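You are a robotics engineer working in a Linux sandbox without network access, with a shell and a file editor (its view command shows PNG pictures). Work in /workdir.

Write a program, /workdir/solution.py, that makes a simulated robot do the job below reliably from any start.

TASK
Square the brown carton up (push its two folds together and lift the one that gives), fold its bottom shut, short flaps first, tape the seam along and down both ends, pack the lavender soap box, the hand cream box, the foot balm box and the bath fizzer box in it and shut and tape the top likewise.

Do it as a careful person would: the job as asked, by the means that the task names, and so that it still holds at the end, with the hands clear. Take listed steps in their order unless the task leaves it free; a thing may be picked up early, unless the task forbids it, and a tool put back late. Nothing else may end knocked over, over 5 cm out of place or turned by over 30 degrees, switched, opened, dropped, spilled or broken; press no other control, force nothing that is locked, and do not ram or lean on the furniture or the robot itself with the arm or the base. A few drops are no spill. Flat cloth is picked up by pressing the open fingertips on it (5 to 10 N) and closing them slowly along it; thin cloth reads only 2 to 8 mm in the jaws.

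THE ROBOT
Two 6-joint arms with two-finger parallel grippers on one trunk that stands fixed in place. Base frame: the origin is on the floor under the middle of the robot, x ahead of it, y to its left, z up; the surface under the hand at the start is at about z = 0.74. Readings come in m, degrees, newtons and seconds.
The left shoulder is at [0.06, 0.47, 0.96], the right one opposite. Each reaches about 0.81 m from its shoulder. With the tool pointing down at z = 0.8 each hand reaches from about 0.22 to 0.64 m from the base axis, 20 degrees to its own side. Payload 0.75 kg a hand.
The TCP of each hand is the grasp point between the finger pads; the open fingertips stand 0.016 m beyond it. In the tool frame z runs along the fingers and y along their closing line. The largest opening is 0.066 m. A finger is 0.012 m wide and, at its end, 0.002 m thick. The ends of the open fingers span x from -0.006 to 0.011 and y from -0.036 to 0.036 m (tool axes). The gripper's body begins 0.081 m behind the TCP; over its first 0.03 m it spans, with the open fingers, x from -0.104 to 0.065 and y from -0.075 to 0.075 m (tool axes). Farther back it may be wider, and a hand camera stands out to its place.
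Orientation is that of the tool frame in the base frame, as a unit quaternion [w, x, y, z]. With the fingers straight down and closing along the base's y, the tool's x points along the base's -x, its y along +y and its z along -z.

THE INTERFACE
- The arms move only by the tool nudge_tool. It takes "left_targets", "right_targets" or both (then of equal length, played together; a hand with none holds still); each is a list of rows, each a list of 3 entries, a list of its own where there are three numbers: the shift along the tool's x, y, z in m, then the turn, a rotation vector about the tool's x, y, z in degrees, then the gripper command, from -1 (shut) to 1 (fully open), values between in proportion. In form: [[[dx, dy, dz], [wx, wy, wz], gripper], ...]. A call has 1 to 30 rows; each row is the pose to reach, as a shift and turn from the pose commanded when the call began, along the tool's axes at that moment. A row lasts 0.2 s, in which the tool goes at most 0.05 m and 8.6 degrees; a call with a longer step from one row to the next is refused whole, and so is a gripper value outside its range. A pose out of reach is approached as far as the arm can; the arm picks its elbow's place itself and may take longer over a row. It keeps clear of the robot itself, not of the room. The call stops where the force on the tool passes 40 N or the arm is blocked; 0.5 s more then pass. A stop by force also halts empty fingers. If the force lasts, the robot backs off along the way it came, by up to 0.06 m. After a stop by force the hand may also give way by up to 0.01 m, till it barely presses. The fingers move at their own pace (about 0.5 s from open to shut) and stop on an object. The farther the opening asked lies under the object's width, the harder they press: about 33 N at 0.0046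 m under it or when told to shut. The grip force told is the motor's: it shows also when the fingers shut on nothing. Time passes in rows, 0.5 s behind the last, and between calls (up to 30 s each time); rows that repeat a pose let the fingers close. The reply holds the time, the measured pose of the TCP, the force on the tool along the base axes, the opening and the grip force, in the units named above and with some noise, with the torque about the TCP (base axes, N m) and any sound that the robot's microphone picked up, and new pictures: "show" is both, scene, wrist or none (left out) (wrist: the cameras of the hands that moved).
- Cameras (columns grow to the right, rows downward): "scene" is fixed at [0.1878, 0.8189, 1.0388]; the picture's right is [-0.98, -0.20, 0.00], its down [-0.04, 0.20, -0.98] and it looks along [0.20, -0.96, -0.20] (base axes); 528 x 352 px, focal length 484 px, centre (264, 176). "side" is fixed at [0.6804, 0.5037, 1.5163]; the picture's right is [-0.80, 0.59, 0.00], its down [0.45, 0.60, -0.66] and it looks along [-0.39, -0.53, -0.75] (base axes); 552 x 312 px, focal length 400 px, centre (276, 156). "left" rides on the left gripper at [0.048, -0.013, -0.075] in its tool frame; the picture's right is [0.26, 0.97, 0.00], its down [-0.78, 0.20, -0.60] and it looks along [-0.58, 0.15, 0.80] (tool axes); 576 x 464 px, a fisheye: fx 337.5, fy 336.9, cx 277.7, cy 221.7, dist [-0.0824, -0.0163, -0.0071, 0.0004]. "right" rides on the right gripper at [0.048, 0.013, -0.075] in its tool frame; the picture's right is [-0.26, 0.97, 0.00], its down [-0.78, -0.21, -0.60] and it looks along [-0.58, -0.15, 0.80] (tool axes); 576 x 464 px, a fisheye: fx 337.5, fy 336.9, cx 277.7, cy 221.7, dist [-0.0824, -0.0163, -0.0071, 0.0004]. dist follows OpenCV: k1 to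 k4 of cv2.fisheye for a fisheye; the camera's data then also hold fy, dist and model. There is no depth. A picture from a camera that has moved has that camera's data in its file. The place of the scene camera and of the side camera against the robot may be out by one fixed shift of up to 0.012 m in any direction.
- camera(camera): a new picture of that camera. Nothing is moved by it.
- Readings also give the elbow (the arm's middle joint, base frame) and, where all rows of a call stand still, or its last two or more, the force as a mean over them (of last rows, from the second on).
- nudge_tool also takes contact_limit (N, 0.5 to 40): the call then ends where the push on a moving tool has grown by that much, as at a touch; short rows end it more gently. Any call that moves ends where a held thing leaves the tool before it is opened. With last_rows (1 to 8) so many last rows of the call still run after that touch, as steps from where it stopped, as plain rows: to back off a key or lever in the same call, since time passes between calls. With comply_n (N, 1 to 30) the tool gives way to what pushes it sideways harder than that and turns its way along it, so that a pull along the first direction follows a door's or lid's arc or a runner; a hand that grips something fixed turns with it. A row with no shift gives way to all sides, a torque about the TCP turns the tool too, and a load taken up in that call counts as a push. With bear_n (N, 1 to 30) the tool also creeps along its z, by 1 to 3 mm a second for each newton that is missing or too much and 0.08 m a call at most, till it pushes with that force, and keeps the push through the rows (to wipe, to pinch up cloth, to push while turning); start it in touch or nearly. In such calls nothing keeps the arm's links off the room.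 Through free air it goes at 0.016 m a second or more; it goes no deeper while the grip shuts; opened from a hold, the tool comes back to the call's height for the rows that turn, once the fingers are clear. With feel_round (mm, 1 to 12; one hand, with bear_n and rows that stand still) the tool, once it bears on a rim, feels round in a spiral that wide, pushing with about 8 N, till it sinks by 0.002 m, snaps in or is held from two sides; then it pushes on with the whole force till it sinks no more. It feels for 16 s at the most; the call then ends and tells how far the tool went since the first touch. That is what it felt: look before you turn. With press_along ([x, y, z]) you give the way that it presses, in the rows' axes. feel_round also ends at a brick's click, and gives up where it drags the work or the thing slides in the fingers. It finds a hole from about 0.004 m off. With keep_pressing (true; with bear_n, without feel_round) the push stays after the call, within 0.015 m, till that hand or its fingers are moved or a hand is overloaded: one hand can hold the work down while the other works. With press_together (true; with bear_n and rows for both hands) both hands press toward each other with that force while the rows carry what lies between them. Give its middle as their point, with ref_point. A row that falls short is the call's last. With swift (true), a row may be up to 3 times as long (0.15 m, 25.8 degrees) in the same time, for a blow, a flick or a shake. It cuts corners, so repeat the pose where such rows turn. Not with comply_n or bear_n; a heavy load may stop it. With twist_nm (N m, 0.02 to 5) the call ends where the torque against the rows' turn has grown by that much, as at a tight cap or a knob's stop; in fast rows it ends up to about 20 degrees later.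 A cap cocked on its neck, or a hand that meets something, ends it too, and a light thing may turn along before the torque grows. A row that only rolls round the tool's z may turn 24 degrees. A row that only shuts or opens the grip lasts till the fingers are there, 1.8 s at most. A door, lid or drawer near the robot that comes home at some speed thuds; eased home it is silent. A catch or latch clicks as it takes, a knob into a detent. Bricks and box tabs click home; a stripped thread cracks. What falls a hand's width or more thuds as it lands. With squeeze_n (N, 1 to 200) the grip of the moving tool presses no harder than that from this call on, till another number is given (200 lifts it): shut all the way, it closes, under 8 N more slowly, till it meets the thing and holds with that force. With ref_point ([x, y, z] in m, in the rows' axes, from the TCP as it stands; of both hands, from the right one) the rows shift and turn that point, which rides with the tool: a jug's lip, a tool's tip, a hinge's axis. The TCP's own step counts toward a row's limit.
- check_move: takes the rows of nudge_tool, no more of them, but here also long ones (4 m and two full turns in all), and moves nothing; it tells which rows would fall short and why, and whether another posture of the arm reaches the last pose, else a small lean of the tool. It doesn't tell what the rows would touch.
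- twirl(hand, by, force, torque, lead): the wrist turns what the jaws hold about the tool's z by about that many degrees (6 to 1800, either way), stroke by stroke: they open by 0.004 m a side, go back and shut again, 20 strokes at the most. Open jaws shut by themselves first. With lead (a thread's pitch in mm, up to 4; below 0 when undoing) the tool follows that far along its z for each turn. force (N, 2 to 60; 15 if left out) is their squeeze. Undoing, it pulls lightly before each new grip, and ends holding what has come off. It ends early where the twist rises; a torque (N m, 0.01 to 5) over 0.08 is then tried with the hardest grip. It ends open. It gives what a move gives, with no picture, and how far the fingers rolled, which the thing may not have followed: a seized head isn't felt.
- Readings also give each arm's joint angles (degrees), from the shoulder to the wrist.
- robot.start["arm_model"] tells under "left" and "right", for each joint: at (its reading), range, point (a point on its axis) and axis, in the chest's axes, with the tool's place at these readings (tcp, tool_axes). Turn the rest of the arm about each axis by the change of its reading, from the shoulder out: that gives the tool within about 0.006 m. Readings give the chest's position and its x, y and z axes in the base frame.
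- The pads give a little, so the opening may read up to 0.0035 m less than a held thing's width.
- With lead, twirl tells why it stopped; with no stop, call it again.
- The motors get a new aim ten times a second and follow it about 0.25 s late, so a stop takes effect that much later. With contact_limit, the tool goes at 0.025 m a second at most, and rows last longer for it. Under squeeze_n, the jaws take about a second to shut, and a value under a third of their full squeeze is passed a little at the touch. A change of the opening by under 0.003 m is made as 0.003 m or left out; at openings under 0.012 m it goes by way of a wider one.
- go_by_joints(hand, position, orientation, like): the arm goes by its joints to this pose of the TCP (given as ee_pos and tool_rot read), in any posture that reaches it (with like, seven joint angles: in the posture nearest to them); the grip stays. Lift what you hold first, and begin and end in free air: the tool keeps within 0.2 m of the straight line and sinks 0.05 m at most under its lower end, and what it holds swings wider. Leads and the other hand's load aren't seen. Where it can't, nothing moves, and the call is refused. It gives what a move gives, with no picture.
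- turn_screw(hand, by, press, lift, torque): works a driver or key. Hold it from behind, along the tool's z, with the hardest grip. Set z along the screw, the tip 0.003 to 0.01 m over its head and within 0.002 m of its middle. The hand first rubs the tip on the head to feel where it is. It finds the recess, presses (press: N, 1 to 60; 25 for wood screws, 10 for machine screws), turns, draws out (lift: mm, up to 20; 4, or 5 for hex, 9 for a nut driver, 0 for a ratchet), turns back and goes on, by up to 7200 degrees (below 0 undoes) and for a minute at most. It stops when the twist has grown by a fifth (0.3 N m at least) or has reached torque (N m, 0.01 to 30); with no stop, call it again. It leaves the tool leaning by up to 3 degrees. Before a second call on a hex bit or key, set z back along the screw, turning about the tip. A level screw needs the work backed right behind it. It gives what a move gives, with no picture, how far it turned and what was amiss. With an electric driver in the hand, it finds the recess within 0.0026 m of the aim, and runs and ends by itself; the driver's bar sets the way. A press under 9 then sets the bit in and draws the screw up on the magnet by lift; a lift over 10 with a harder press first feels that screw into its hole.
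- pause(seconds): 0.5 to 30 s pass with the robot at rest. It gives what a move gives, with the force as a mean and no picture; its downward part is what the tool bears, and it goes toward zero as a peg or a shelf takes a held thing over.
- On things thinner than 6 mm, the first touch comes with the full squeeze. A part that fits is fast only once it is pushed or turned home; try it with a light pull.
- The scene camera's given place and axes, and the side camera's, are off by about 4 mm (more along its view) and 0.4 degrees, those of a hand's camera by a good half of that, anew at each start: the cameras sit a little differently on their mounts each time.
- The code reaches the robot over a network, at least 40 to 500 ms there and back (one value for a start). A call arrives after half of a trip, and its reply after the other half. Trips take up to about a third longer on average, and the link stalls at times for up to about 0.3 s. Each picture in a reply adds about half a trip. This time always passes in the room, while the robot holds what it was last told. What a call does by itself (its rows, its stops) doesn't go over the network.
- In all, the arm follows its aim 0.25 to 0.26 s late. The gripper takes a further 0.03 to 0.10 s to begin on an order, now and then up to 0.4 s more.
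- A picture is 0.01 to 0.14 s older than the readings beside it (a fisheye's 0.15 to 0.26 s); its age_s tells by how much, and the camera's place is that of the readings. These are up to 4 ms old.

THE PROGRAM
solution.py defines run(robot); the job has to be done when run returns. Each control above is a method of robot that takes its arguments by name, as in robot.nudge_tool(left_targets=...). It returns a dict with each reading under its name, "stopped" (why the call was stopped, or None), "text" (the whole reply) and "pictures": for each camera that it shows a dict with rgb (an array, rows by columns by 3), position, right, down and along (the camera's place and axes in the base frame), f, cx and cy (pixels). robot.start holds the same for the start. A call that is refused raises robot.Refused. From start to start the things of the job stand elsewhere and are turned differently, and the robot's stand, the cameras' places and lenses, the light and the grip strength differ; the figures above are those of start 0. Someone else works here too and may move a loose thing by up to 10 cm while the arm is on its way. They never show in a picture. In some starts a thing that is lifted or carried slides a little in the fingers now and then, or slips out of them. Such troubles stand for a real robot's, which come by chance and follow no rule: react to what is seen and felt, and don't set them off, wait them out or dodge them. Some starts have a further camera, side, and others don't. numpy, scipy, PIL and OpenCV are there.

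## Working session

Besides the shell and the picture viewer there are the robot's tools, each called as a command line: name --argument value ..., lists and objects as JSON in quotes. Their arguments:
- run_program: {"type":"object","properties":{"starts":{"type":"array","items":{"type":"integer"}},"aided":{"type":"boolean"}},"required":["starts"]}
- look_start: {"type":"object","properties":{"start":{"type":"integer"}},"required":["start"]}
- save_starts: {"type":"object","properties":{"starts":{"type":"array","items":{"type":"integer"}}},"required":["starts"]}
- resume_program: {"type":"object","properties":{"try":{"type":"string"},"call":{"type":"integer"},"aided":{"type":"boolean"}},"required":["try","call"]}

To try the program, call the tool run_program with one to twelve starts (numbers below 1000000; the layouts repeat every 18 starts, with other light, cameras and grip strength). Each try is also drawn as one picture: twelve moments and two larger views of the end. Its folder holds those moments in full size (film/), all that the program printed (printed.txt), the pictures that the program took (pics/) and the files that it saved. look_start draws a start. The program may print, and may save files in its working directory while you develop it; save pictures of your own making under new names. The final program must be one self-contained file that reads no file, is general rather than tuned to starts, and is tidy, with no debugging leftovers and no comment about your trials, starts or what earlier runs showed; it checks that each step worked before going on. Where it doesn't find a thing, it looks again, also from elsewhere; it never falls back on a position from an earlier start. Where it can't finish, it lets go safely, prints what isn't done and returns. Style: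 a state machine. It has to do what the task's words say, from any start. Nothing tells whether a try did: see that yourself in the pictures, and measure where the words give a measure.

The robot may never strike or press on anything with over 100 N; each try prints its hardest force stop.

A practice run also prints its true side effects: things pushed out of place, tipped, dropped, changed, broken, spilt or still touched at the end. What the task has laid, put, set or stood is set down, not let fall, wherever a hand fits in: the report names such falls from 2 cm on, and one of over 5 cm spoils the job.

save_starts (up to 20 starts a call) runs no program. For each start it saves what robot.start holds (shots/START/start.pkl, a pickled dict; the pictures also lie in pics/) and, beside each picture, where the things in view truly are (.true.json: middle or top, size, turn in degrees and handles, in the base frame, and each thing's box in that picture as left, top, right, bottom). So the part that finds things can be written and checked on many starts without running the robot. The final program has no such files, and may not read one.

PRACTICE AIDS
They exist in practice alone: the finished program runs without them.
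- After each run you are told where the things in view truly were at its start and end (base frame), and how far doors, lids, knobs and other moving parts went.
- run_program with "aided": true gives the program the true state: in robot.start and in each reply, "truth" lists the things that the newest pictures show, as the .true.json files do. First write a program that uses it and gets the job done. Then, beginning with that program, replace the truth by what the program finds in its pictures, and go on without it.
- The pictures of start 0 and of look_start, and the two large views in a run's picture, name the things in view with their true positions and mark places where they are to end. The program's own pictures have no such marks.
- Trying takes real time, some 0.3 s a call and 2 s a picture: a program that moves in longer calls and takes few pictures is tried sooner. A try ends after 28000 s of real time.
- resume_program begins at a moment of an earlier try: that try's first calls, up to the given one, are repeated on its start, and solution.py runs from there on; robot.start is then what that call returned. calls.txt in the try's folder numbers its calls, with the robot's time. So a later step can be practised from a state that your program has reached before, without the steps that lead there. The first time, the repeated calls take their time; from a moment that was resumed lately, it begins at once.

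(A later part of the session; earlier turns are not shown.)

```bash
cd /workdir && cat src/80_job.py
```

```text
# ----------------------------------------------------------------- the job

SQUARING_PLACE, CREASING_PLACE = on_table(0.39, -0.05, -90), on_table(0.38, -0.1, 110)
BOTTOM_PLACE, PACKING_PLACE, TOP_PLACE = on_table(0.395, -0.08, 167), on_table(0.32, 0.01, 185), on_table(0.385, -0.11, 158)


class Job(Workbench):
    """The state machine. Each state is a method that returns the name of the next one."""

    def __init__(self, robot):
        super().__init__(robot)
        self.tray_home = self.gun_home = self.stroke = None
        self.visits = Counter()

    def step(self, state):
        print(state.replace("_", " "))
        self.visits[state] += 1
        return getattr(self, state)()

    def survey(self):
        """Look over the table from high up and find the flat carton and the tray roughly."""
        self.views, self.sightings = [], []
        for y, tilt in ((0.16, -20), (0.16, -38), (0.44, -20)):
            self.move(Pose((0.28, y, 1.08), aim(0, tilt)), Pose((0.28, -y - 0.04, 1.08), aim(0, tilt)), speed=0.2)
            self.views += [self.look(hand) for hand in HANDS]
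        (self.flat, flat_score), (self.tray, tray_score) = (max(map(spot, self.views), key=lambda found: found[1])
                                                            for spot in (spot_flat, spot_tray))
        expect(min(flat_score, tray_score) > 0.25, "the flat carton or the tray does not show")
        self.table = Table(self.views, [self.flat @ corners_of(*FLAT_BLOCK), self.tray @ TRAY_SHAPE])
        return "calibrate"

    def calibrate(self):
        """Learn how far the motors' readings are out: the right arm's from the flat carton, the left's from the tray."""
        expect(self.sight("right", "flat", 9) > 4, "the right camera cannot make out the flat carton")
        expect(self.sight("left", "tray", 9) > 4, "the left camera cannot make out the tray")
        self.learn()
        return "take_stock"

    def take_stock(self):
        """Find the tape gun and the boxes, and map the free part of the table."""
        self.find_gun([view for view in self.views if view.hand == "right"])
        self.table = Table(self.views, [self.flat @ corners_of(*FLAT_BLOCK), self.tray @ TRAY_SHAPE]
                           + [self.gun @ corners_of(*part) for part in GUN_PARTS])
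        self.find_boxes([view for view in self.views if view.hand == "left"][-5:], BOXES)
        self.tray_home, self.gun_home = self.tray, self.gun
        return "clear_tray"

    def clear_tray(self):
        """Slide the tray to the left, out of the carton's way."""
        def room(tray):
            return min(self.clearance(tray @ block_points(*TRAY_BLOCK), "tray", *BOXES) / 0.02, self.table.depth([tray.p]) / 0.005 - 17)

        x, y = self.tray.p[:2]
        goals = [on_table(a, b, self.tray.yaw) for b in np.arange(0.34, y + 0.04, -0.015)
                 for a in sorted(np.arange(0.34, 0.52, 0.02), key=lambda a: abs(a - np.clip(x, 0.38, 0.44)))]
        goal = easiest(goals, room)
        if goal:
            self.forget("tray")
            self.slide_tray(goal)
            views = self.inspect("left", self.tray @ TRAY_SHAPE, 3)
            self.find_tray(views)
            self.find_boxes(views, BOXES)
        return "align_flat"

    def squaring_ease(self, flat):
        opened = Carton(flat @ lying(0), ON_FLAPS)
        room = min(self.clearance(flat @ block_points(*FLAT_BLOCK), "carton") / 0.015, 
                   self.table.depth(flat @ [(NEAR_FOLD, 0, 0), (FAR_FOLD, 0, 0)]) / 0.01 - 7)
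        ease = room > 0 and min(room, self.ease(squaring_plan(flat) + straightening_plan(flat, 40), "carton"))
        plans = pinching_plans(opened, ["right"], [0], swinging_up(opened, CREASING_PLACE @ Pose(R=rot_z(180))), SWING_BEND)
        return ease and min(ease, max((self.ease(plan, "carton") for plan in plans), default=0))

    def align_flat(self):
        """Drag the flat carton to where both hands can work on its folds."""
        places = [moved(SQUARING_PLACE, x, y, yaw) for x in np.arange(-0.09, 0.12, 0.015) for y in np.arange(-0.135, 0.1, 0.015)
                  for yaw in (0, -10, 10, -20, 20)]
        goal = easiest(by_distance(places, SQUARING_PLACE), self.squaring_ease)
        expect(goal, "there is no room to square the carton")
        if self.squaring_ease(self.flat) < 0.5 * self.squaring_ease(goal):
            way = slide_way(self.flat, goal, lambda place: self.clearance(place @ block_points(*FLAT_BLOCK), "carton"))
            expect(way, "there is no way to drag the flat carton")
            axes = {hand: [aim(SIDE[hand] * heading, tilt, roll) for tilt in (25, 12, 35) for heading in (70, 40, 90) for roll in (180, 90, -90)]
                    for hand in HANDS}
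            self.forget("flat")
            if self.slide([self.flat] + way, {hand: product([(x, 0, FLAT_TOP)], axes[hand]) for hand, x in zip(HANDS, (-0.03, 0.17))}, 10, "carton"):
                self.flat = goal
            else:
                way = [Pose(place.p + (place.R - self.flat.R) @ FLAT_MIDDLE, self.flat.R) for place in [self.flat] + way[:9]]
                expect(self.slide(way, {"right": product([FLAT_MIDDLE], axes["right"])}, 10, "carton"), "the flat carton is out of reach")
                self.flat = way[-1]
        return "sight_flat"

    def sight_flat(self):
        """Let both cameras see the flat carton, which also ties the two arms' errors together."""
        self.park("left")
        found = [self.sight(hand, "flat", 3) for hand in HANDS[::-1]]
        expect(found[0], "the flat carton does not show")
        self.learn()
        return "open_flat" if found[1] and self.squaring_ease(self.flat) > 0 else "align_flat"

    def open_flat(self):
        """Push the two folds together and lift the far one, which gives."""
        flat, force = self.flat, 6 + 4 * self.visits["open_flat"]
        for (hand, _, poses), opening in zip(squaring_plan(flat), (SHUT, OPEN)):
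            self.go(hand, poses, opening)
        self.move(backstop(flat, -0.109, 0.02), poke(flat, 0.248, 0.02), speed=0.06)
        self.settle(*HANDS)
        self.move(backstop(flat, -0.109, 0.0025, 0, 4), poke(flat, 0.248, 0.007, 0, 7), speed=0.025)
        touches = backstop(flat, -0.09, 0.0025, 10, 4), poke(flat, 0.248, 0.007, 3, 7)
        self.move(*touches, speed=0.02)
        near, far = ((flat.inv() @ (self.arms[hand].pose @ touch.point))[0] for hand, touch in zip(HANDS, touches))
        expect(abs(far - near - 0.337) < 0.012, "the fingers are not on both folds")
        self.move(backstop(flat, near, 0.0025, max(0.7 * force, 10), 5), poke(flat, far - 0.001, 0.025, force, 1), speed=0.03, hold=1)
        self.move(backstop(flat, near, 0.0025, force / 2, 4), [lift_fold(flat, near, a, force) for a in (25, 45, 65, 90)], speed=0.04)
        self.move(backstop(flat, near, 0.0025, 0, 3), [lift_fold(flat, near, a, 2) for a in (75, 60, 45, 33)], speed=0.06)
        self.move(backstop(flat, near - 0.04, 0.05), lift_fold(flat, near, 33, 0).shifted(flat.R @ (0.03, 0, 0.05)), speed=0.08)
        self.carton = Carton(flat @ Pose((near - NEAR_FOLD, 0, 0)) @ lying(49), ON_FLAPS, skew=49)
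        try:
            self.find_carton(skew=12)
        except Trouble:
            self.carton = None
            raise
        return "straighten"

    def straighten(self):
        """Bend the walls well past square, so that they spring back to it."""
        flat, first = self.carton.rim @ lying(self.carton.skew).inv(), min(90 - self.carton.skew, 80)
        for (hand, _, poses), opening in zip(straightening_plan(flat, first), (SHUT, OPEN)):
            self.go(hand, poses, opening)
        self.move(backstop(flat, -0.112, 0.004), straddle(flat, NEAR_FOLD, first, back=0.02, up=0.005), speed=0.05)
        self.move(backstop(flat, NEAR_FOLD, 0.0025, 2, 4), speed=0.025)
        stages = [(angle, 7, 3) for angle in np.linspace(first + 5, 85, 4)] + [(94, 8, 5), (94, 7, 18)]
        self.move(backstop(flat, NEAR_FOLD, 0.0025, 5, 4), [straddle(flat, NEAR_FOLD, *stage) for stage in stages], speed=0.06)
        self.move([backstop(flat, x, z) for x, z in ((-0.12, 0.015), (-0.16, 0.09), (-0.2, 0.16))], speed=0.12)
        angle = 94
        for stages in (((100, 5, 18), (112, 3, 16)),) + (((124, 1, 12), (136, 1, 12)),) * 3:
            flat = flat.shifted(self.right.miss(straddle(flat, NEAR_FOLD, angle)) * (1, 1, 0))
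            self.move(right=[straddle(flat, NEAR_FOLD, max(a, angle), *forces) for a, *forces in stages], speed=0.05)
            height = (self.right.pose @ UPPER_FINGER)[2] - TABLE - 2 * BOARD
            angle = max(180 - np.degrees(np.arcsin(min(1, height / WIDTH))), 104)
            if angle > 132:
                break
        self.wait(4)
        flat = flat.shifted(self.right.miss(straddle(flat, NEAR_FOLD, angle)) * (1, 1, 0))
        self.move(right=[straddle(flat, NEAR_FOLD, a, 0, 2) for a in (125, 112, 100, 88)] + [straddle(flat, NEAR_FOLD, 86, up=0.06)], speed=0.05)
        self.carton = Carton(flat @ lying(0), ON_FLAPS)
        self.find_carton(skew=10)
        expect(abs(self.carton.skew) < 9, "the carton is not square yet")
        return "stand_up"

    def stand_up(self):
        """Swing the lying carton up by a flap, bottom upward."""
        carton = self.carton
        for yaw, y, x in product((-70, -90), (-0.1, -0.14, -0.06, -0.19), (0.38, 0.35, 0.42)):
            rims = swinging_up(carton, on_table(x, y, yaw))
            if (self.carton_room(rims[-1]) > 0.5 and all(self.clearance(carton.at(rim).points(), "carton") > 0.01 for rim in rims[2:])
                    and self.pinch(["right"], [0], rims, SWING_BEND)):
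                self.find_carton()
                return "fold_short_flaps"
        raise Trouble("the lying carton is out of reach")

    def closing_ease(self, carton):
        """For the bottom: long flaps, tape and turning over. For the top, where it cannot be moved in between: all flaps and tape."""
        plan = folding_plan(carton.rim, min(carton.angles[::2]) - 5) + taping_plan(carton.rim)
        if carton.depth == ON_BOTTOM:
            return self.ease(creasing_plan(carton) + plan, "carton")
        shut = Carton(carton.rim, carton.depth, [90] * 4)
        swept = np.vstack([shut.at(flipped(shut, angle, 0.02)).points() for angle in (45, 90, 135)])
        return min(self.ease(plan + flipping_plan(shut), "carton"), self.clearance(swept, "carton") / 0.015)

    def fold_short_flaps(self):
        """Fold both short flaps in and crease them, so that they stay down."""
        if self.carton.depth == ON_FLAPS:
            self.place_carton(lambda carton: self.ease(creasing_plan(carton), "carton"), CREASING_PLACE)
        else:
            self.place_carton(self.closing_ease, TOP_PLACE)
        carton = self.carton
        for hand, _, poses in creasing_plan(carton):
            self.go(hand, poses, 0.054)
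        self.work(crease, carton, (0, 0.055, 0.054, 0.015), speed=0.06)
        self.settle(*HANDS, within=0.003)
        self.work(crease, carton, *[(angle, radius, 0.054, 0, force) for angle, radius, force in (
            (0, 0.055, 0), (20, 0.052, 2), (45, 0.048, 3), (70, 0.044, 5), (90, 0.04, 6), (110, 0.038, 6))], speed=0.05)
        for angle, opening in ((130, 0.036), (145, 0.028), (155, 0.022)):
            self.work(crease, carton, (angle, 0.036, opening, 0, 7), opening=opening, speed=0.02, hold=2, squeeze_n=15)
        self.wait(5)
        self.work(crease, carton, (130, 0.036, 0.054), (90, 0.04, 0.054), (50, 0.05, 0.054, 0.02), opening=0.054, speed=0.06, squeeze_n=200)
        self.rise(*HANDS, height=0.045)
        self.carton.angles[1::2] = 90
        return "fold_long_flaps"

    def fold_long_flaps(self):
        """Fold both long flaps over and leave the left hand holding them down."""
        self.find_carton()
        if self.carton.depth == ON_FLAPS:
            self.place_carton(self.closing_ease, BOTTOM_PLACE)
        rim, first = self.carton.rim, min(self.carton.angles[::2]) - 5
        for (hand, _, poses), opening in zip(folding_plan(rim, first), (OPEN, SHUT)):
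            self.go(hand, poses, opening)
        self.work(fold, rim, (first, 0.055, 0.015), speed=0.06)
        self.settle(*HANDS, within=0.003)
        self.work(fold, rim, *[(angle, np.interp(angle, (35, 90), (0.055, 0.043)), 0, np.interp(angle, (-60, 35, 90), (0, 4, 8)))
                               for angle in np.linspace(first + 10, 90, 8)], speed=0.05)
        expect(all(self.arms[hand].miss(fold(rim, hand, 90, 0.043))[2] < 0.012 for hand in HANDS), "the long flaps do not go down")
        self.move([hold_seam(rim, *stage) for stage in ((0, 7, 7), (42, 7, 7), (42, 0, 15))], turn=20, hold=1)
        self.left.holds = "flaps"
        self.carton.angles[::2] = 90
        self.move(right=[fold(rim, "right", 90, 0.04, 0.01), fold(rim, "right", 90, 0.04, 0.06).shifted(rim.R @ (0, 0.04, 0))], speed=0.06)
        return "fetch_gun"

    def fetch_gun(self):
        """Take the tape gun by its handle."""
        self.find_carton()
        for _ in range(3):
            grasp = self.gun @ GUN_GRASP
            self.go("right", [grasp.shifted(0, 0, 0.09), grasp], OPEN)
            place, share = fit_gun([self.look("right")], self.gun)
            if share > 0.4 and place.gap(self.gun)[0] < 0.015:
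                break
            self.find_gun([])
        else:
            raise Trouble("the tape gun does not lie where it was seen")
        self.gun, grasp = place, place @ GUN_GRASP
        self.move(right=[grasp.shifted(0, 0, 0.05), grasp.shifted(0, 0, 0.01)], speed=0.06, opening=0.046)
        self.settle("right")
        self.move(right=grasp, speed=0.025, hold=1)
        self.settle("right", within=0.003)
        self.grip("right", SHUT, 6)
        expect(abs(self.right.width - HANDLE_WIDTH) < 0.005, "the fingers are not on the gun's handle")
        self.right.holds, self.right.load = "tape gun", GUN_LOAD
        self.move(right=grasp.shifted(0, 0, 0.15), speed=0.05, hold=2)
        return "tape" if measure_hold(self.look("right"), self.right.pose) else "retake_gun"

    def lay_gun(self):
        """Lay the tape gun back where it was found."""
        grasp = self.gun_home @ GUN_GRASP
        self.go("right", [grasp.shifted(0, 0, 0.17), grasp])
        self.move(right=grasp.shifted(0, 0, 0.05), speed=0.05)
        self.move(right=grasp, speed=0.025, hold=1, contact_limit=15)
        self.grip("right", 0.05, 3)
        self.gun, self.right.holds, self.right.load = self.gun_home, None, NO_LOAD
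        self.rise("right", height=0.1)

    def retake_gun(self):
        """The gun has slipped in the fingers: lay it down, to take it afresh."""
        self.lay_gun()
        return "fetch_gun"

    def tape(self):
        """Lead the gun up the far wall and along the seam."""
        rim = self.carton.rim
        self.go("right", taping_plan(rim)[0][2])
        hold = measure_hold(self.look("right"), self.right.pose)
        if not hold:
            return "retake_gun"
        stroke = self.stroke = Stroke(self, rim, hold, (-0.15, -0.03, -3, 0, 0))
        stroke.run((-0.128, -0.042, -3, 0, 0))
        stroke.correct(ALL_AXES)
        for x in np.arange(-0.1, -0.07, 0.005):
            stroke.run((x, -0.042, -3, 5, 0), speed=0.018)
            if "rip" in self.heard or stroke.twist() > 0.0018:
                break
        stroke.correct(ALONG_WALL)
        stroke.run((x, -0.012, -3, 5, 0), speed=0.018)
        stroke.correct(ALONG_WALL, 0.003)
        stroke.run((x, 0, -3, 5, 0), speed=0.018)
        for z in np.arange(SEAM - 0.002, 0.035, 0.004):
            stroke.run((-0.1, z, -3, 2, 0), speed=0.018)
            if stroke.twist() < 0.0004:
                break
        stroke.run((-0.092, z, -3, 1, -6), speed=0.018)
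        for x in (-0.075, -0.045, -0.012):
            stroke.run((x, SEAM, -3, 1, -7))
            stroke.correct(ALONG_TOP)
        self.rise("left", height=0.075)
        self.move([hold_down(rim, 0.06), hold_down(rim, 0, 3), hold_down(rim, 0, 16)], speed=0.06, hold=1)
        for x in (0.03, 0.07, 0.096):
            stroke.run((x, SEAM, -3, 1, -7))
            stroke.correct(ALONG_TOP)
        return "tape_end"

    def tape_end(self):
        """Lead the gun down the near wall and tip it back, which cuts the tape."""
        stroke = self.stroke
        stroke.run((0.102, SEAM, -3, 1, -5), (0.102, SEAM, 30, 0, -3), (0.102, SEAM, 60, 0, -2))
        stroke.correct(ALONG_TOP)
        stroke.run((0.122, SEAM - 0.004, 63, 0, -1), (0.131, -0.006, 66, 0, 0), speed=0.018)
        stroke.run((0.124 + 0.4 * stroke.uplift(), -0.014 - stroke.uplift(), 66, 0, 0), speed=0.018)
        stroke.correct(ALL_AXES)
        for z in (-0.016, -0.03, -0.046):
            stroke.run((END_WALL, min(z - stroke.uplift(), stroke.station[1]), 66, -5, 0), speed=0.015)
            stroke.correct(ALONG_WALL, 0.006)
        for lean in range(56, 10, -10):
            stroke.run((END_WALL, -0.046 - stroke.uplift() / 2, lean, -4, 0))
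            stroke.correct(ALONG_WALL, 0.01)
            if "snap" in self.heard:
                break
        stroke.extra[:] = 0
        stroke.run((0.135, -0.04, lean, 0, 0))
        stroke.run((0.135, 0.04, max(lean, 40), 0, 0), speed=0.06)
        return "return_gun"

    def return_gun(self):
        """Put the tape gun away and let go of the carton."""
        self.lay_gun()
        self.rise("left")
        self.left.holds = None
        return "turn_over" if self.carton.depth == ON_FLAPS else "clear_carton"

    def turn_over(self):
        """Squeeze the carton between the hands and turn it onto its taped bottom."""
        self.find_carton()
        carton = self.carton
        for (hand, _, poses), opening in zip(flipping_plan(carton), (SHUT, OPEN)):
            self.go(hand, poses, opening)
        self.settle(*HANDS)
        self.work(flip, carton, (0, 0), (0, 0, 0, 8), speed=0.03, hold=1)
        self.heard = ""
        for first in range(0, 180, 45):
            self.work(flip, carton, *[(angle, 0.02, 0, 8) for angle in np.linspace(first, first + 45, 5)], speed=0.08, turn=25)
            if "thud" in self.heard:
                self.work(flip, carton, (first + 45, 0.02, 0.04), speed=0.05)
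                break
        else:
            self.work(flip, carton, (180, -0.002, 0, 8), speed=0.04, hold=1)
            self.work(flip, carton, (180, 0, 0.04), speed=0.05)
        self.carton = Carton(standing(carton.rim, ON_BOTTOM), ON_BOTTOM)
        self.find_carton()
        return "spread_flaps"

    def packing_ease(self, carton):
        ease = self.ease(packing_plan(carton.rim), "carton")
        blocks = Carton(carton.rim, carton.depth, (-75, 0, -75, 0)).blocks()
        for name, place in self.boxes.items():
            ease = ease and min(ease, max(self.ease(plan, "carton", "tray", *BOXES, besides=blocks)
                                          for plan in picking_plans(place, BOXES[name])))
        return ease

    def spread_flaps(self):
        """Bend the long top flaps outward, to make room for the hand."""
        self.place_carton(lambda carton: self.ease(spreading_plan(carton.rim), "carton") and self.packing_ease(carton),
                          PACKING_PLACE, range(-70, 41, 10))
        rim = self.carton.rim
        for hand, _, poses in spreading_plan(rim):
            self.go(hand, poses, OPEN)
        self.settle(*HANDS, within=0.003)
        self.work(spread, rim, (0, 0.05, 0.012), speed=0.04)
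        self.work(spread, rim, *[(angle, 0.05, 0, min(angle / 30, 4)) for angle in range(10, 151, 20)], speed=0.05)
        self.work(spread, rim, *[(angle,) for angle in range(130, 49, -20)], speed=0.06)
        self.rise(*HANDS, height=0.08)
        self.carton.angles[::2] = -80
        self.find_carton()
        expect(max(self.carton.angles[::2]) < -60, "the long flaps stand in the way")
        return "pack"

    def pack(self):
        """Set the next box into the carton."""
        name = next(iter(self.boxes))
        box, arm, seat = BOXES[name], self.left, box_seat(self.carton.rim, BOXES[name])
        self.park("right")
        for _ in range(3):
            plans = sorted(picking_plans(self.boxes[name], box), key=lambda plan: plan[0][2][1].gap(seat)[1])
            plan = easiest(plans, lambda plan: 3 * self.ease(plan, name, "tray"))
            expect(plan, f"the {name} is out of reach")
            self.go("left", plan[0][2], OPEN)
            place, score = match_top([self.look("left")], box, self.boxes[name], 0.012, range(-6, 7, 2))
            if score > 0.25:
                break
            self.find_boxes([], [name])
        else:
            raise Trouble(f"the {name} does not lie where it was seen")
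        grasp = place @ self.boxes[name].inv() @ plan[0][2][1]
        self.move(grasp.shifted(0, 0, 0.03), speed=0.06, opening=box_opening(box))
        self.settle("left")
        self.move(grasp, speed=0.04)
        self.settle("left")
        self.grip("left", SHUT, 7, squeeze_n=12)
        expect(abs(arm.width - box.size[1]) < 0.006, f"the fingers are not on the {name}")
        arm.holds, arm.load = name, box_grasp(box).inv() @ block_points(*box_block(box))
        self.move(grasp.shifted(0, 0, 0.08), speed=0.08, hold=1)
        self.go("left", [seat.shifted(0, 0, 0.12), seat])
        self.settle("left", within=0.003)
        self.move(seat.shifted(0, 0, 0.02), speed=0.06)
        self.settle("left", within=0.003)
        self.move(seat, speed=0.03, hold=1)
        self.settle("left", within=0.003)
        self.grip("left", box.size[1] + 0.008, 3, squeeze_n=200)
        arm.holds, arm.load = None, NO_LOAD
        del self.boxes[name]
        self.move(seat.shifted(0, 0, 0.12), speed=0.08)
        if self.boxes:
            return "pack"
        self.find_carton()
        return "fold_short_flaps"

    def clear_carton(self):
        """Slide the finished carton away from where the tray belongs."""
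        self.find_carton()
        carton, home = self.carton, Block(self.tray_home, *TRAY_BLOCK)

        def room(rim):
            return min(self.carton_room(rim), home.distance(carton.at(rim).points()) / 0.025)

        if room(carton.rim) < 0.5:
            shifts = sorted(product(np.arange(-0.04, 0.13, 0.02), np.arange(-0.26, 0, 0.02), [0]), key=np.linalg.norm)
            goal = easiest((carton.rim.shifted(shift) for shift in shifts), room)
            expect(goal, "there is no room for the finished carton")
            grips = product([(0, 0, BOARD)], [aim(heading, 20, roll) for heading in (60, 30, 90) for roll in (180, 90, -90)])
            expect(self.slide([carton.rim.toward(goal, t) for t in (0, 0.5, 1)], {"right": grips}, 12, "carton"), "the carton is out of reach")
            self.carton = carton.at(goal)
            self.find_carton()
        return "return_tray"

    def return_tray(self):
        """Slide the tray back to where it stood."""
        for _ in range(3):
            self.find_tray(self.inspect("left", self.tray @ TRAY_SHAPE, 2))
            if self.tray.gap(self.tray_home)[0] < 0.025:
                return "finish"
            self.slide_tray(Pose(self.tray_home.p, self.tray.R))
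        raise Trouble("the tray is not back in its place")

    def finish(self):
        for hand in HANDS:
            self.park(hand)
        return None


def run(robot):
    job, state = Job(robot), "survey"
    while state:
        state = job.step(state)
```

```bash
cd /workdir && cat src/70_bench.py src/20_motion.py
```

```text
# ----------------------------------------------------------- the workbench

PARKED = {"left": Pose((0.30, 0.42, 1.06), aim(0)), "right": Pose((0.30, -0.45, 1.06), aim(0))}
LOW_THINGS = Block(Pose(), (-1, -2, 0), (2, 2, TABLE + 0.06))


class Workbench(Rig):
    """The arms with what is known of the things on the table, and the ways to find, reach and shift these."""

    def __init__(self, robot):
        super().__init__(robot)
        self.table = self.flat = self.carton = self.tray = self.gun = None
        self.boxes, self.views, self.sightings = {}, [], []

    # Keeping clear.

    def obstacles(self, *without):
        """All that is not in a hand. Until the small things have been found, one layer stands for them."""
        if self.gun is None:
            return [STAND, self.table, LOW_THINGS]
        things = {name: [Block(place, *box_block(BOXES[name]))] for name, place in self.boxes.items()}
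        things["tray"] = [Block(self.tray, *TRAY_BLOCK)]
        things["tape gun"] = [Block(self.gun, *part) for part in GUN_PARTS]
        things["carton"] = self.carton.blocks() if self.carton else [Block(self.flat, *FLAT_BLOCK)]
        without += (self.left.holds, self.right.holds)
        return [STAND, self.table] + [block for name, blocks in things.items() if name not in without for block in blocks]

    def clearance(self, points, *without):
        return min(block.distance(points) for block in self.obstacles(*without))

    def ease(self, plan, *without, besides=()):
        """How comfortably a plan can be carried out: 1 is ample, 0 is not at all."""
        tracks = []
        for hand, _, poses in plan:
            tracks.append(best_track(self.arms[hand], poses))
            if tracks[-1] is None:
                return 0.0
        blocks, least = self.obstacles(*without) + list(besides), min(1.0, *map(comfort, tracks))
        for (hand, points, _), track in zip(plan, tracks):
            for q in track:
                least = min(least, Space(self.arms[hand], blocks, points).room(q) / 0.015)
                if least <= 0:
                    return 0.0
        return least

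    def space(self, hand):
        arm = self.arms[hand]
        return Space(arm, [TABLE_TOP] + self.obstacles(), np.vstack([hand_points(arm.opening), arm.load]), self.arms[OTHER[hand]])

    def travel(self, hand, goal):
        """Bring an arm round all obstacles into a posture. An idle other arm makes way if it has to."""
        other = self.arms[OTHER[hand]]
        for _ in range(3):
            route = self.space(hand).route(goal)
            if not route and not other.holds and other.target.gap(PARKED[other.hand])[0] > 0.02:
                self.park(other.hand)
                route = self.space(hand).route(goal)
            expect(route, f"the {hand} hand finds no way to {np.round(self.arms[hand].place(goal).p, 3)}")
            stopped = self.swing(hand, route)
            if stopped != FELL_SHORT:
                break
        expect(not stopped, f"the {hand} hand was stopped on its way: {stopped}")

    def go(self, hand, poses, opening=None):
        """Bring a hand to the first of these poses, in a posture that reaches the others too."""
        track = best_track(self.arms[hand], poses, -0.5)
        expect(track, f"the {hand} hand cannot reach {np.round(poses[0].p, 3)}")
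        if opening is not None and opening != self.arms[hand].opening:
            self.grip(hand, opening, 2)
        self.travel(hand, track[0])

    def park(self, hand):
        self.go(hand, [PARKED[hand]])

    def rise(self, *hands, height=0.06):
        """Stop pressing and go straight up."""
        self.move(**{hand: [self.arms[hand].pose, self.arms[hand].pose.shifted(0, 0, height)] for hand in hands}, speed=0.08)

    def work(self, touch, frame, *stages, **options):
        """Take both hands through some stages of a piece of work."""
        stopped = self.move(*both(touch, frame, *stages), **options)
        if stopped and "left the tool" in stopped:
            stopped = self.move(*both(touch, frame, stages[-1]), **options)
        expect(not stopped or "left the tool" in stopped, f"the hands were stopped: {stopped}")

    # Finding things.

    def inspect(self, hand, points, count=1):
        """Pictures of some points from different sides, taken with little travel."""
        arm, views = self.arms[hand], []
        if arm.opening != OPEN:
            self.grip(hand, OPEN, 2)
        postures = viewing_postures(self.space(hand), points, (0.26, 0.39), 30, 0.75)
        while postures and len(views) < count:
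            self.travel(hand, min(postures, key=lambda q: np.abs(q - arm.q).max()))
            views.append(self.look(hand))
            postures = [q for q in postures if np.linalg.norm(arm.place(q).p - arm.target.p) > 0.1]
        return views

    def sight(self, hand, name, count):
        """Look at the flat carton or the tray from several postures. Returns how many of the looks told its place."""
        shape, sight = {"flat": (flat_edges()[0][::6], sight_flat), "tray": (TRAY_SHAPE, sight_tray)}[name]
        place, found = getattr(self, name), 0
        self.grip(hand, OPEN, 1)
        space = self.space(hand)
        for q in telling_tour(space, viewing_postures(space, place @ shape, (0.21, 0.35), 70), count + 4):
            self.travel(hand, q)
            view = self.look(hand)
            self.views.append(view)
            camera = sight(view, place)
            if camera is not None:
                self.sightings.append(Sighting(hand, view.joints, view.mount, camera, name))
                found += 1
            if found == count:
                break
        self.park(hand)
        return found

    def forget(self, name):
        """The flat carton or the tray no longer lies where it was sighted."""
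        self.sightings = [s._replace(place=f"{name} until {len(self.sightings)}") if s.place == name else s
                          for s in self.sightings]

    def learn(self):
        """Work out the arms' errors, and where the flat carton and the tray lie, from all sightings so far."""
        self.sightings, (errors, places, _) = explain(self.sightings)
        for hand, arm in self.arms.items():
            arm.q = arm.q + errors[hand][:6] - arm.errors[:6]
            arm.errors = errors[hand]
        for view in self.views:
            view.pose = true_camera(view.hand, view.joints, view.mount, errors[view.hand])
        self.flat, self.tray = places.get("flat", self.flat), places.get("tray", self.tray)

    def find_tray(self, views):
        guess = max((spot_tray(view, self.tray.p, 0.3) for view in views), key=lambda found: found[1])[0]
        guess = moved(guess, 0, 0, 180 * (abs(wrap(guess.yaw - self.tray.yaw)) > 90))
        x, share, _ = fit_outline(views, is_not_mat, lambda x: [moved(guess, *x) @ TRAY_SHAPE], vec(0.02, 0.02, 6), crisp=False)
        expect(share > 0.4, "the tray does not show")
        self.tray = moved(guess, *x)

    def find_boxes(self, views, names):
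        """Find these boxes on the tray or round it, with more pictures if need be."""
        for name in names:
            for reach in (0.17, 0.3, 0.4):
                place, score = find_box(views, BOXES[name], self.tray.p, reach, self.table)
                if score > 0.25:
                    break
                views = self.inspect("left", self.tray @ TRAY_SHAPE, 3)
            expect(score > 0.25, f"the {name} does not show")
            self.boxes[name] = place

    def find_gun(self, views):
        """Find the tape gun in these pictures or in new ones."""
        for _ in range(3):
            place, share = max(map(spot_gun, views), key=lambda found: found[1], default=(None, 0))
            if share > 0.4:
                self.gun = fit_gun(views, place)[0]
                return
            views = self.inspect("right", (self.gun or on_table(0.44, -0.52, 0)) @ np.vstack(GUN_SHAPE), 2)
        raise Trouble("the tape gun does not show")

    def find_carton(self, skew=3.0):
        """Measure the opened carton with two pictures, from the hands that are free."""
        hands = [hand for hand in HANDS if not self.arms[hand].holds]
        for enough in (0.55, 0.45, 0.38):
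            views = [view for hand in hands for view in self.inspect(hand, self.carton.points(), 2 // len(hands))]
            carton, share, _ = self.carton.search(views, skew)
            if share > enough:
                self.carton = carton
                return
        raise Trouble("the carton does not stand as it should")

    def check_carton(self, *hands):
        """Make sure that the carton has stayed in its place while the hands were on their way."""
        carton, share, count = self.carton.fit([self.look(hand) for hand in hands])
        expect(count < 30 or share > 0.3 and carton.rim.gap(self.carton.rim)[0] < 0.012, "the carton has been moved")

    # Shifting things.

    def slide(self, way, grips, force, *without):
        """Press on a thing and take it along a way. grips: for each hand, points on the thing and tool axes to choose from.

        Returns False, with nothing moved, if a hand cannot follow the way."""
        paths = {hand: easiest((dragging(way, point, R, force) for point, R in choices),
                               lambda path: self.ease([(hand, hand_points(SHUT), path)], *without))
                 for hand, choices in grips.items()}
        if not all(paths.values()):
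            return False
        for hand, path in paths.items():
            self.go(hand, path, SHUT)
        self.move(**{hand: path[1] for hand, path in paths.items()}, speed=0.06)
        self.settle(*paths)
        self.move(**{hand: path[2] for hand, path in paths.items()}, speed=0.025, hold=1)
        self.move(**{hand: path[3:] for hand, path in paths.items()}, speed=0.06, turn=20, hold=1)
        self.rise(*paths, height=0.07)
        return True

    def slide_tray(self, goal):
        """Slide the tray, with what is on it, by a fingertip near its middle."""
        own = ("tray", *self.boxes)
        way = slide_way(self.tray, goal, lambda place: self.clearance(place @ block_points(*TRAY_BLOCK), *own))
        expect(way, "there is no way to slide the tray")
        boxes = [Block(place, *box_block(BOXES[name])) for name, place in self.boxes.items()]
        spots = sorted(product(np.arange(-0.07, 0.071, 0.005), np.arange(-0.04, 0.041, 0.005), [TRAY_FLOOR]), key=np.linalg.norm)
        fingers = hand_points(SHUT)
        for hand, gap in product(HANDS, (0.008, 0.004)):
            axes = [aim(heading, 8, roll) for heading in (SIDE[hand] * 45, SIDE[hand] * 90, 0) for roll in (90, -90, 180)]
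            grips = ((spot, R) for spot in spots for R in axes
                     if all(box.distance(placed(FINGERTIP, R, self.tray @ spot) @ fingers) > gap for box in boxes))
            if self.slide(way, {hand: islice(grips, 60)}, 12, *own):
                self.boxes = {name: goal @ self.tray.inv() @ place for name, place in self.boxes.items()}
                self.tray = goal
                return
        raise Trouble("neither hand can slide the tray")

    def pinch(self, hands, flaps, rims, bend=0):
        """Take the carton by a flap, lead it through some rims and let go. Returns False if no hand can."""
        plan = easiest(pinching_plans(self.carton, hands, flaps, rims, bend), lambda plan: self.ease(plan, "carton"))
        if not plan:
            return False
        hand, _, path = plan[0]
        arm = self.arms[hand]
        self.park(OTHER[hand])
        self.go(hand, path, OPEN)
        self.check_carton(hand)
        self.move(**{hand: path[1]}, speed=0.05)
        self.settle(hand, within=0.003)
        self.grip(hand, SHUT)
        expect(arm.width > 0.0005, "the fingers missed the flap")
        stopped = self.move(**{hand: path[2:-1]}, speed=0.07, turn=22, hold=1)
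        self.grip(hand, OPEN, 3)
        self.move(**{hand: arm.target @ Pose((0, 0, -0.036))}, speed=0.06)
        expect(not stopped, f"moving the carton was stopped: {stopped}")
        self.carton = self.carton.at(standing(rims[-1], self.carton.depth))
        return True

    def carton_room(self, rim):
        """How well the carton would stand there: 1 is well on the table and clear of everything."""
        carton = self.carton.at(rim)
        return min(self.table.depth([rim.p]) / 0.01 - 5, self.clearance(carton.points(), "carton") / 0.015)

    def carry_carton(self, goal):
        """Take the carton by a flap to a place, or as far toward it as one grip reaches."""
        carton, loaded = self.carton, len(self.boxes) < len(BOXES)
        way = slide_way(carton.rim, goal, lambda rim: self.clearance(carton.at(rim).points(), "carton"))
        expect(way, "there is no way for the carton")
        upright = [k for k in range(4) if abs(carton.angles[k]) < 30]
        for count in (10, 8, 6, 4, 2):
            lifted = [rim.shifted(0, 0, 0.002 if loaded else 0.008) for rim in [carton.rim] + way[:count]]
            if self.pinch(HANDS, upright, [carton.rim] + lifted + [way[count - 1].shifted(0, 0, -0.001)]):
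                return
        raise Trouble("neither hand can move the carton")

    def place_carton(self, ease, best, turns=range(-20, 21, 5)):
        """Unless ease(carton) is good where it stands, bring the carton to the nearest place to the best one where it is."""
        def worth(rim):
            value = ease(self.carton.at(rim))
            return value > 0 and min(value, self.carton_room(rim))

        self.carton = self.carton.facing(best.yaw)
        if worth(self.carton.rim) > 0.6:
            return
        places = [moved(best, x, y, yaw) for x in np.arange(-0.09, 0.1, 0.01) for y in np.arange(-0.1, 0.1, 0.0125) for yaw in turns]
        goal = easiest((standing(place, self.carton.depth) for place in by_distance(places, best)), worth)
        expect(goal, "there is no place on the table for the next step")
        for _ in range(4):
            self.carry_carton(goal)
            self.find_carton()
            self.carton = self.carton.facing(best.yaw)
            if worth(self.carton.rim) > 0.3 * worth(goal):
                return
        raise Trouble("the carton could not be brought to its place")


# ------------------------------------------------------------------ motion

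ROW_TIME, ROW_SHIFT, ROW_TURN, LONGEST_ROW = 0.2, 0.04, 6.5, vec(0.049, 8.4)
FELL_SHORT = "a row fell short"
OPEN, SHUT = 0.066, 0.0
FINGERTIP = vec(0.004, 0, 0.016)
NO_LOAD = np.zeros((0, 3))
JOINT_STIFFNESS = vec(1.25, 4.0, 3.5, 0.7, 1.5, 0.5)  # N m a degree


class Arm:
    """One arm. Poses are true ones; `errors` tells how the motors' readings differ from them."""

    def __init__(self, hand, reply):
        self.hand = hand
        self.errors = np.zeros(15)
        self.reply = reply
        self.sent = self.read_pose()
        self.opening = OPEN
        self.holds, self.load = None, NO_LOAD
        self.trim = np.zeros(6)
        self.drift = np.zeros(6)
        self.gains = np.ones(3)
        self.lens = View(reply["pictures"][hand], self)
        self.q = self.joints()

    def read_pose(self):
        w, x, y, z = self.reply[self.hand + "_tool_rot"]
        return Pose(self.reply[self.hand + "_ee_pos"], Rotation.from_quat([x, y, z, w]).as_matrix())

    def read_joints(self):
        told = np.delete(self.reply[self.hand + "_joint angles"], 2) * JOINT_SIGN[self.hand]
        q = inverse(self.hand, self.read_pose(), told)
        return q if q is not None and np.abs(q - told).max() < 1 else told

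    def joints(self):
        return self.read_joints() + self.errors[:6]

    def place(self, q):
        return forward(self.hand, q).shifted(self.errors[6:9])

    def solve(self, pose, near=None):
        return inverse(self.hand, pose.shifted(-self.errors[6:9]), near)

    @property
    def pose(self):
        """Where the tool is."""
        return self.place(self.joints())

    @property
    def target(self):
        """Where the tool was last asked to be."""
        return self.place(self.q)

    @property
    def width(self):
        return self.reply[self.hand + "_width"]

    @property
    def force(self):
        return np.array(self.reply[self.hand + "_ft_force"])

    def miss(self, touch):
        """From where a touch should be to where that point of the tool is."""
        return self.pose @ touch.point - touch.at

    def slopes(self, q, point):
        """How a point of the tool moves with each joint, in m a radian."""
        return np.array([self.place(q + e) @ point - self.place(q) @ point for e in 0.01 * np.eye(6)]) / np.radians(0.01)

    def give(self, q, force, point):
        """How far the soft joints have to be overdriven to push with this force at a point of the tool."""
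        return self.slopes(q, point) @ force / JOINT_STIFFNESS

    def stiffness(self, point):
        """The force it takes to displace a point of the tool, in N a metre."""
        slopes = self.slopes(self.q, point)
        return np.linalg.inv(slopes.T @ (np.radians(1 / JOINT_STIFFNESS)[:, None] * slopes))

    def pushing(self, pose):
        """The pose to ask for so that the tool pushes as a touch demands."""
        q = self.solve(pose, self.q) if isinstance(pose, Touch) else None
        return pose if q is None else self.place(q + self.give(q, pose.force, pose.point))

    def lag(self, q):
        """How far the joints are expected to rest from their command, by weight and friction."""
        shoulder, elbow = gravity_load(self.hand, q)
        sag = vec(0, 0.14 * shoulder - 0.5, 0.1 * elbow - 0.3, 0.1, 0.1, 0)
        friction = vec(0.08, 0.2 + 0.08 * abs(shoulder), 0.28, 0.25, 0.2, 0.2)
        return sag - friction * self.drift

    def turn(self, change):
        """Note which way the joints go. A trim made for friction does not outlast a reversal."""
        drift = np.clip(self.drift + change / 0.3, -1, 1)
        self.trim, self.drift = self.trim * np.exp(-0.7 * np.abs(drift - self.drift)), drift

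    def command(self, q):
        """The pose to send so that the joints come to q. It steps over a straight wrist, on which a row would stall."""
        self.turn(q - self.q)
        self.q = q
        sent = q - self.errors[:6] - self.lag(q) + self.trim
        sent[4] = np.copysign(max(abs(sent[4]), 1.5), sent[4])
        return forward(self.hand, sent)

    def astray(self):
        """Whether the tool is farther from its command than soft joints can explain."""
        distance, angle = self.read_pose().gap(self.sent)
        return distance > 0.07 or angle > 14

    def halted(self, sent):
        """Take over the pose at which a call was stopped."""
        self.sent = sent
        q = inverse(self.hand, sent, self.read_joints())
        q = (self.read_joints() if q is None else q) + self.errors[:6] - self.trim
        self.q = q + self.lag(q)


class Rig:
    """The two arms and their cameras."""

    def __init__(self, robot):
        self.robot = robot
        self.arms = {hand: Arm(hand, robot.start) for hand in HANDS}
        self.left, self.right = self.arms["left"], self.arms["right"]
        self.heard = ""

    def call(self, name, **arguments):
        reply = getattr(self.robot, name)(**arguments)
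        for arm in self.arms.values():
            if arm.hand + "_ee_pos" in reply:
                arm.reply = reply
        self.heard += " ".join(re.findall(r"heard:( .*)", reply["text"]))
        return reply

    def wait(self, seconds=0.5):
        self.call("pause", seconds=seconds)

    def look(self, hand):
        """A picture from a hand's camera, taken when the hand has come to rest."""
        self.wait()
        return View(self.call("camera", camera=hand)["pictures"][hand], self.arms[hand])

    def play(self, tracks, **options):
        """Run rows of (joints, opening) for one or both hands. Returns why it stopped, or None."""
        arms = [self.arms[hand] for hand in tracks]
        poses, openings = [[arm.sent for arm in arms]], [None]
        for row in zip(*tracks.values()):
            last, new = poses[-1], [arm.command(q) for arm, (q, _) in zip(arms, row)]
            count = int(np.max([np.array(a.gap(b)) / LONGEST_ROW for a, b in zip(last, new)])) + 1
            poses += [[a.toward(b, (i + 1) / count) for a, b in zip(last, new)] for i in range(count)]
            openings += [[opening for _, opening in row]] * count
        for first in range(0, len(poses) - 1, 28):
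            sent, rows = list(zip(*poses[first:first + 29])), {}
            for arm, path, widths in zip(arms, sent, zip(*openings[first + 1:first + 29])):
                steps = [path[0].inv() @ pose for pose in path[1:]]
                rows[arm.hand + "_targets"] = [[s.p.tolist(), to_rotvec(s.R).tolist(), float(np.clip(2 * w / OPEN - 1, -1, 1))]
                                               for s, w in zip(steps, widths)]
                arm.sent, arm.opening = path[-1], widths[-1]
            reply = self.call("nudge_tool", **rows, **options)
            stopped = reply["stopped"]
            if not stopped and ("out of reach" in reply["text"] or any(arm.astray() for arm in arms)):
                stopped = FELL_SHORT
            if stopped:
                for arm, path in zip(arms, sent):
                    arm.halted(self.stopped_at(arm, path, reply["text"]))
                return stopped
        return None

    @staticmethod
    def stopped_at(arm, poses, text):
        """The commanded pose after a stop: the measured one, or the point on the rows' line nearest to it."""
        here = arm.read_pose()
        row = re.search(r"in row (\d+)", text)
        if "on the row's line" not in text or not row:
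            return here
        poses, nearest = poses[:int(row.group(1)) + 1], []
        for a, b in zip(poses, poses[1:]):
            step = b.p - a.p
            nearest.append(a.toward(b, np.clip((here.p - a.p) @ step / (step @ step + 1e-12), 0, 1)))
        return min(nearest, key=lambda pose: np.linalg.norm(pose.p - here.p))

    def move(self, left=None, right=None, speed=0.12, turn=30.0, hold=0, opening=None, **options):
        """Straight lines through poses (one, or a list) for one or both hands, in step with each other."""
        paths = {hand: list(map(self.arms[hand].pushing, path if isinstance(path, list) else [path]))
                 for hand, path in zip(HANDS, (left, right)) if path is not None}
        tracks = {hand: [] for hand in paths}
        last = {hand: self.arms[hand].target for hand in paths}
        for k in range(max(map(len, paths.values()))):
            goal = {hand: path[min(k, len(path) - 1)] for hand, path in paths.items()}
            distance, angle = np.max([last[hand].gap(goal[hand]) for hand in paths], axis=0)
            count = max(1, int(np.ceil(max(distance / min(speed * ROW_TIME, ROW_SHIFT * 0.8),
                                           angle / min(turn * ROW_TIME, ROW_TURN)) - 1e-3)))
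            for hand, track in tracks.items():
                arm = self.arms[hand]
                for i in range(count):
                    q = arm.solve(last[hand].toward(goal[hand], (i + 1) / count), track[-1][0] if track else arm.q)
                    if joint_margin(q - arm.errors[:6] if q is not None else None) < 0:
                        raise Trouble(f"the {hand} hand cannot reach {np.round(goal[hand].p, 3)}")
                    track.append((q, arm.opening if opening is None else opening))
            last = goal
        return self.play({hand: track + track[-1:] * hold for hand, track in tracks.items()}, **options)

    def swing(self, hand, postures):
        """Go by the joints through these postures."""
        arm, track = self.arms[hand], []
        for last, q in zip([arm.q] + postures, postures):
            fine = [arm.place(between) for between in np.linspace(last, q, 9)]
            distance, angle = 8 * np.max([a.gap(b) for a, b in zip(fine, fine[1:])], axis=0)
            straight = np.abs(np.linspace(last[4], q[4], 50) - arm.errors[4]).min() < 4
            rows = max(distance / (ROW_SHIFT * 0.8), angle / ROW_TURN, np.abs(q - last).max() / 8, 1) * (1.5 if straight else 1)
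            track += list(np.linspace(last, q, 1 + int(np.ceil(rows)))[1:])
        return self.play({hand: [(q, arm.opening) for q in track]})

    def grip(self, hand, opening, hold=4, **options):
        return self.play({hand: [(self.arms[hand].q, opening)] * hold}, **options)

    def settle(self, *hands, within=0.002):
        """In free air: trim the command till the tool rests where it was asked to."""
        for _ in range(4):
            off = [self.arms[hand] for hand in hands]
            off = [arm for arm in off if np.any(np.array(arm.pose.gap(arm.target)) > (within, 1.0))]
            if not off:
                return
            for arm in off:
                change, trim = arm.q - arm.joints(), arm.trim
                arm.turn(change * (np.abs(change) > 0.1))
                arm.trim = np.clip(trim + 0.8 * change, -2.5, 2.5)
            self.play({arm.hand: [(arm.q, arm.opening)] * 2 for arm in off})
```

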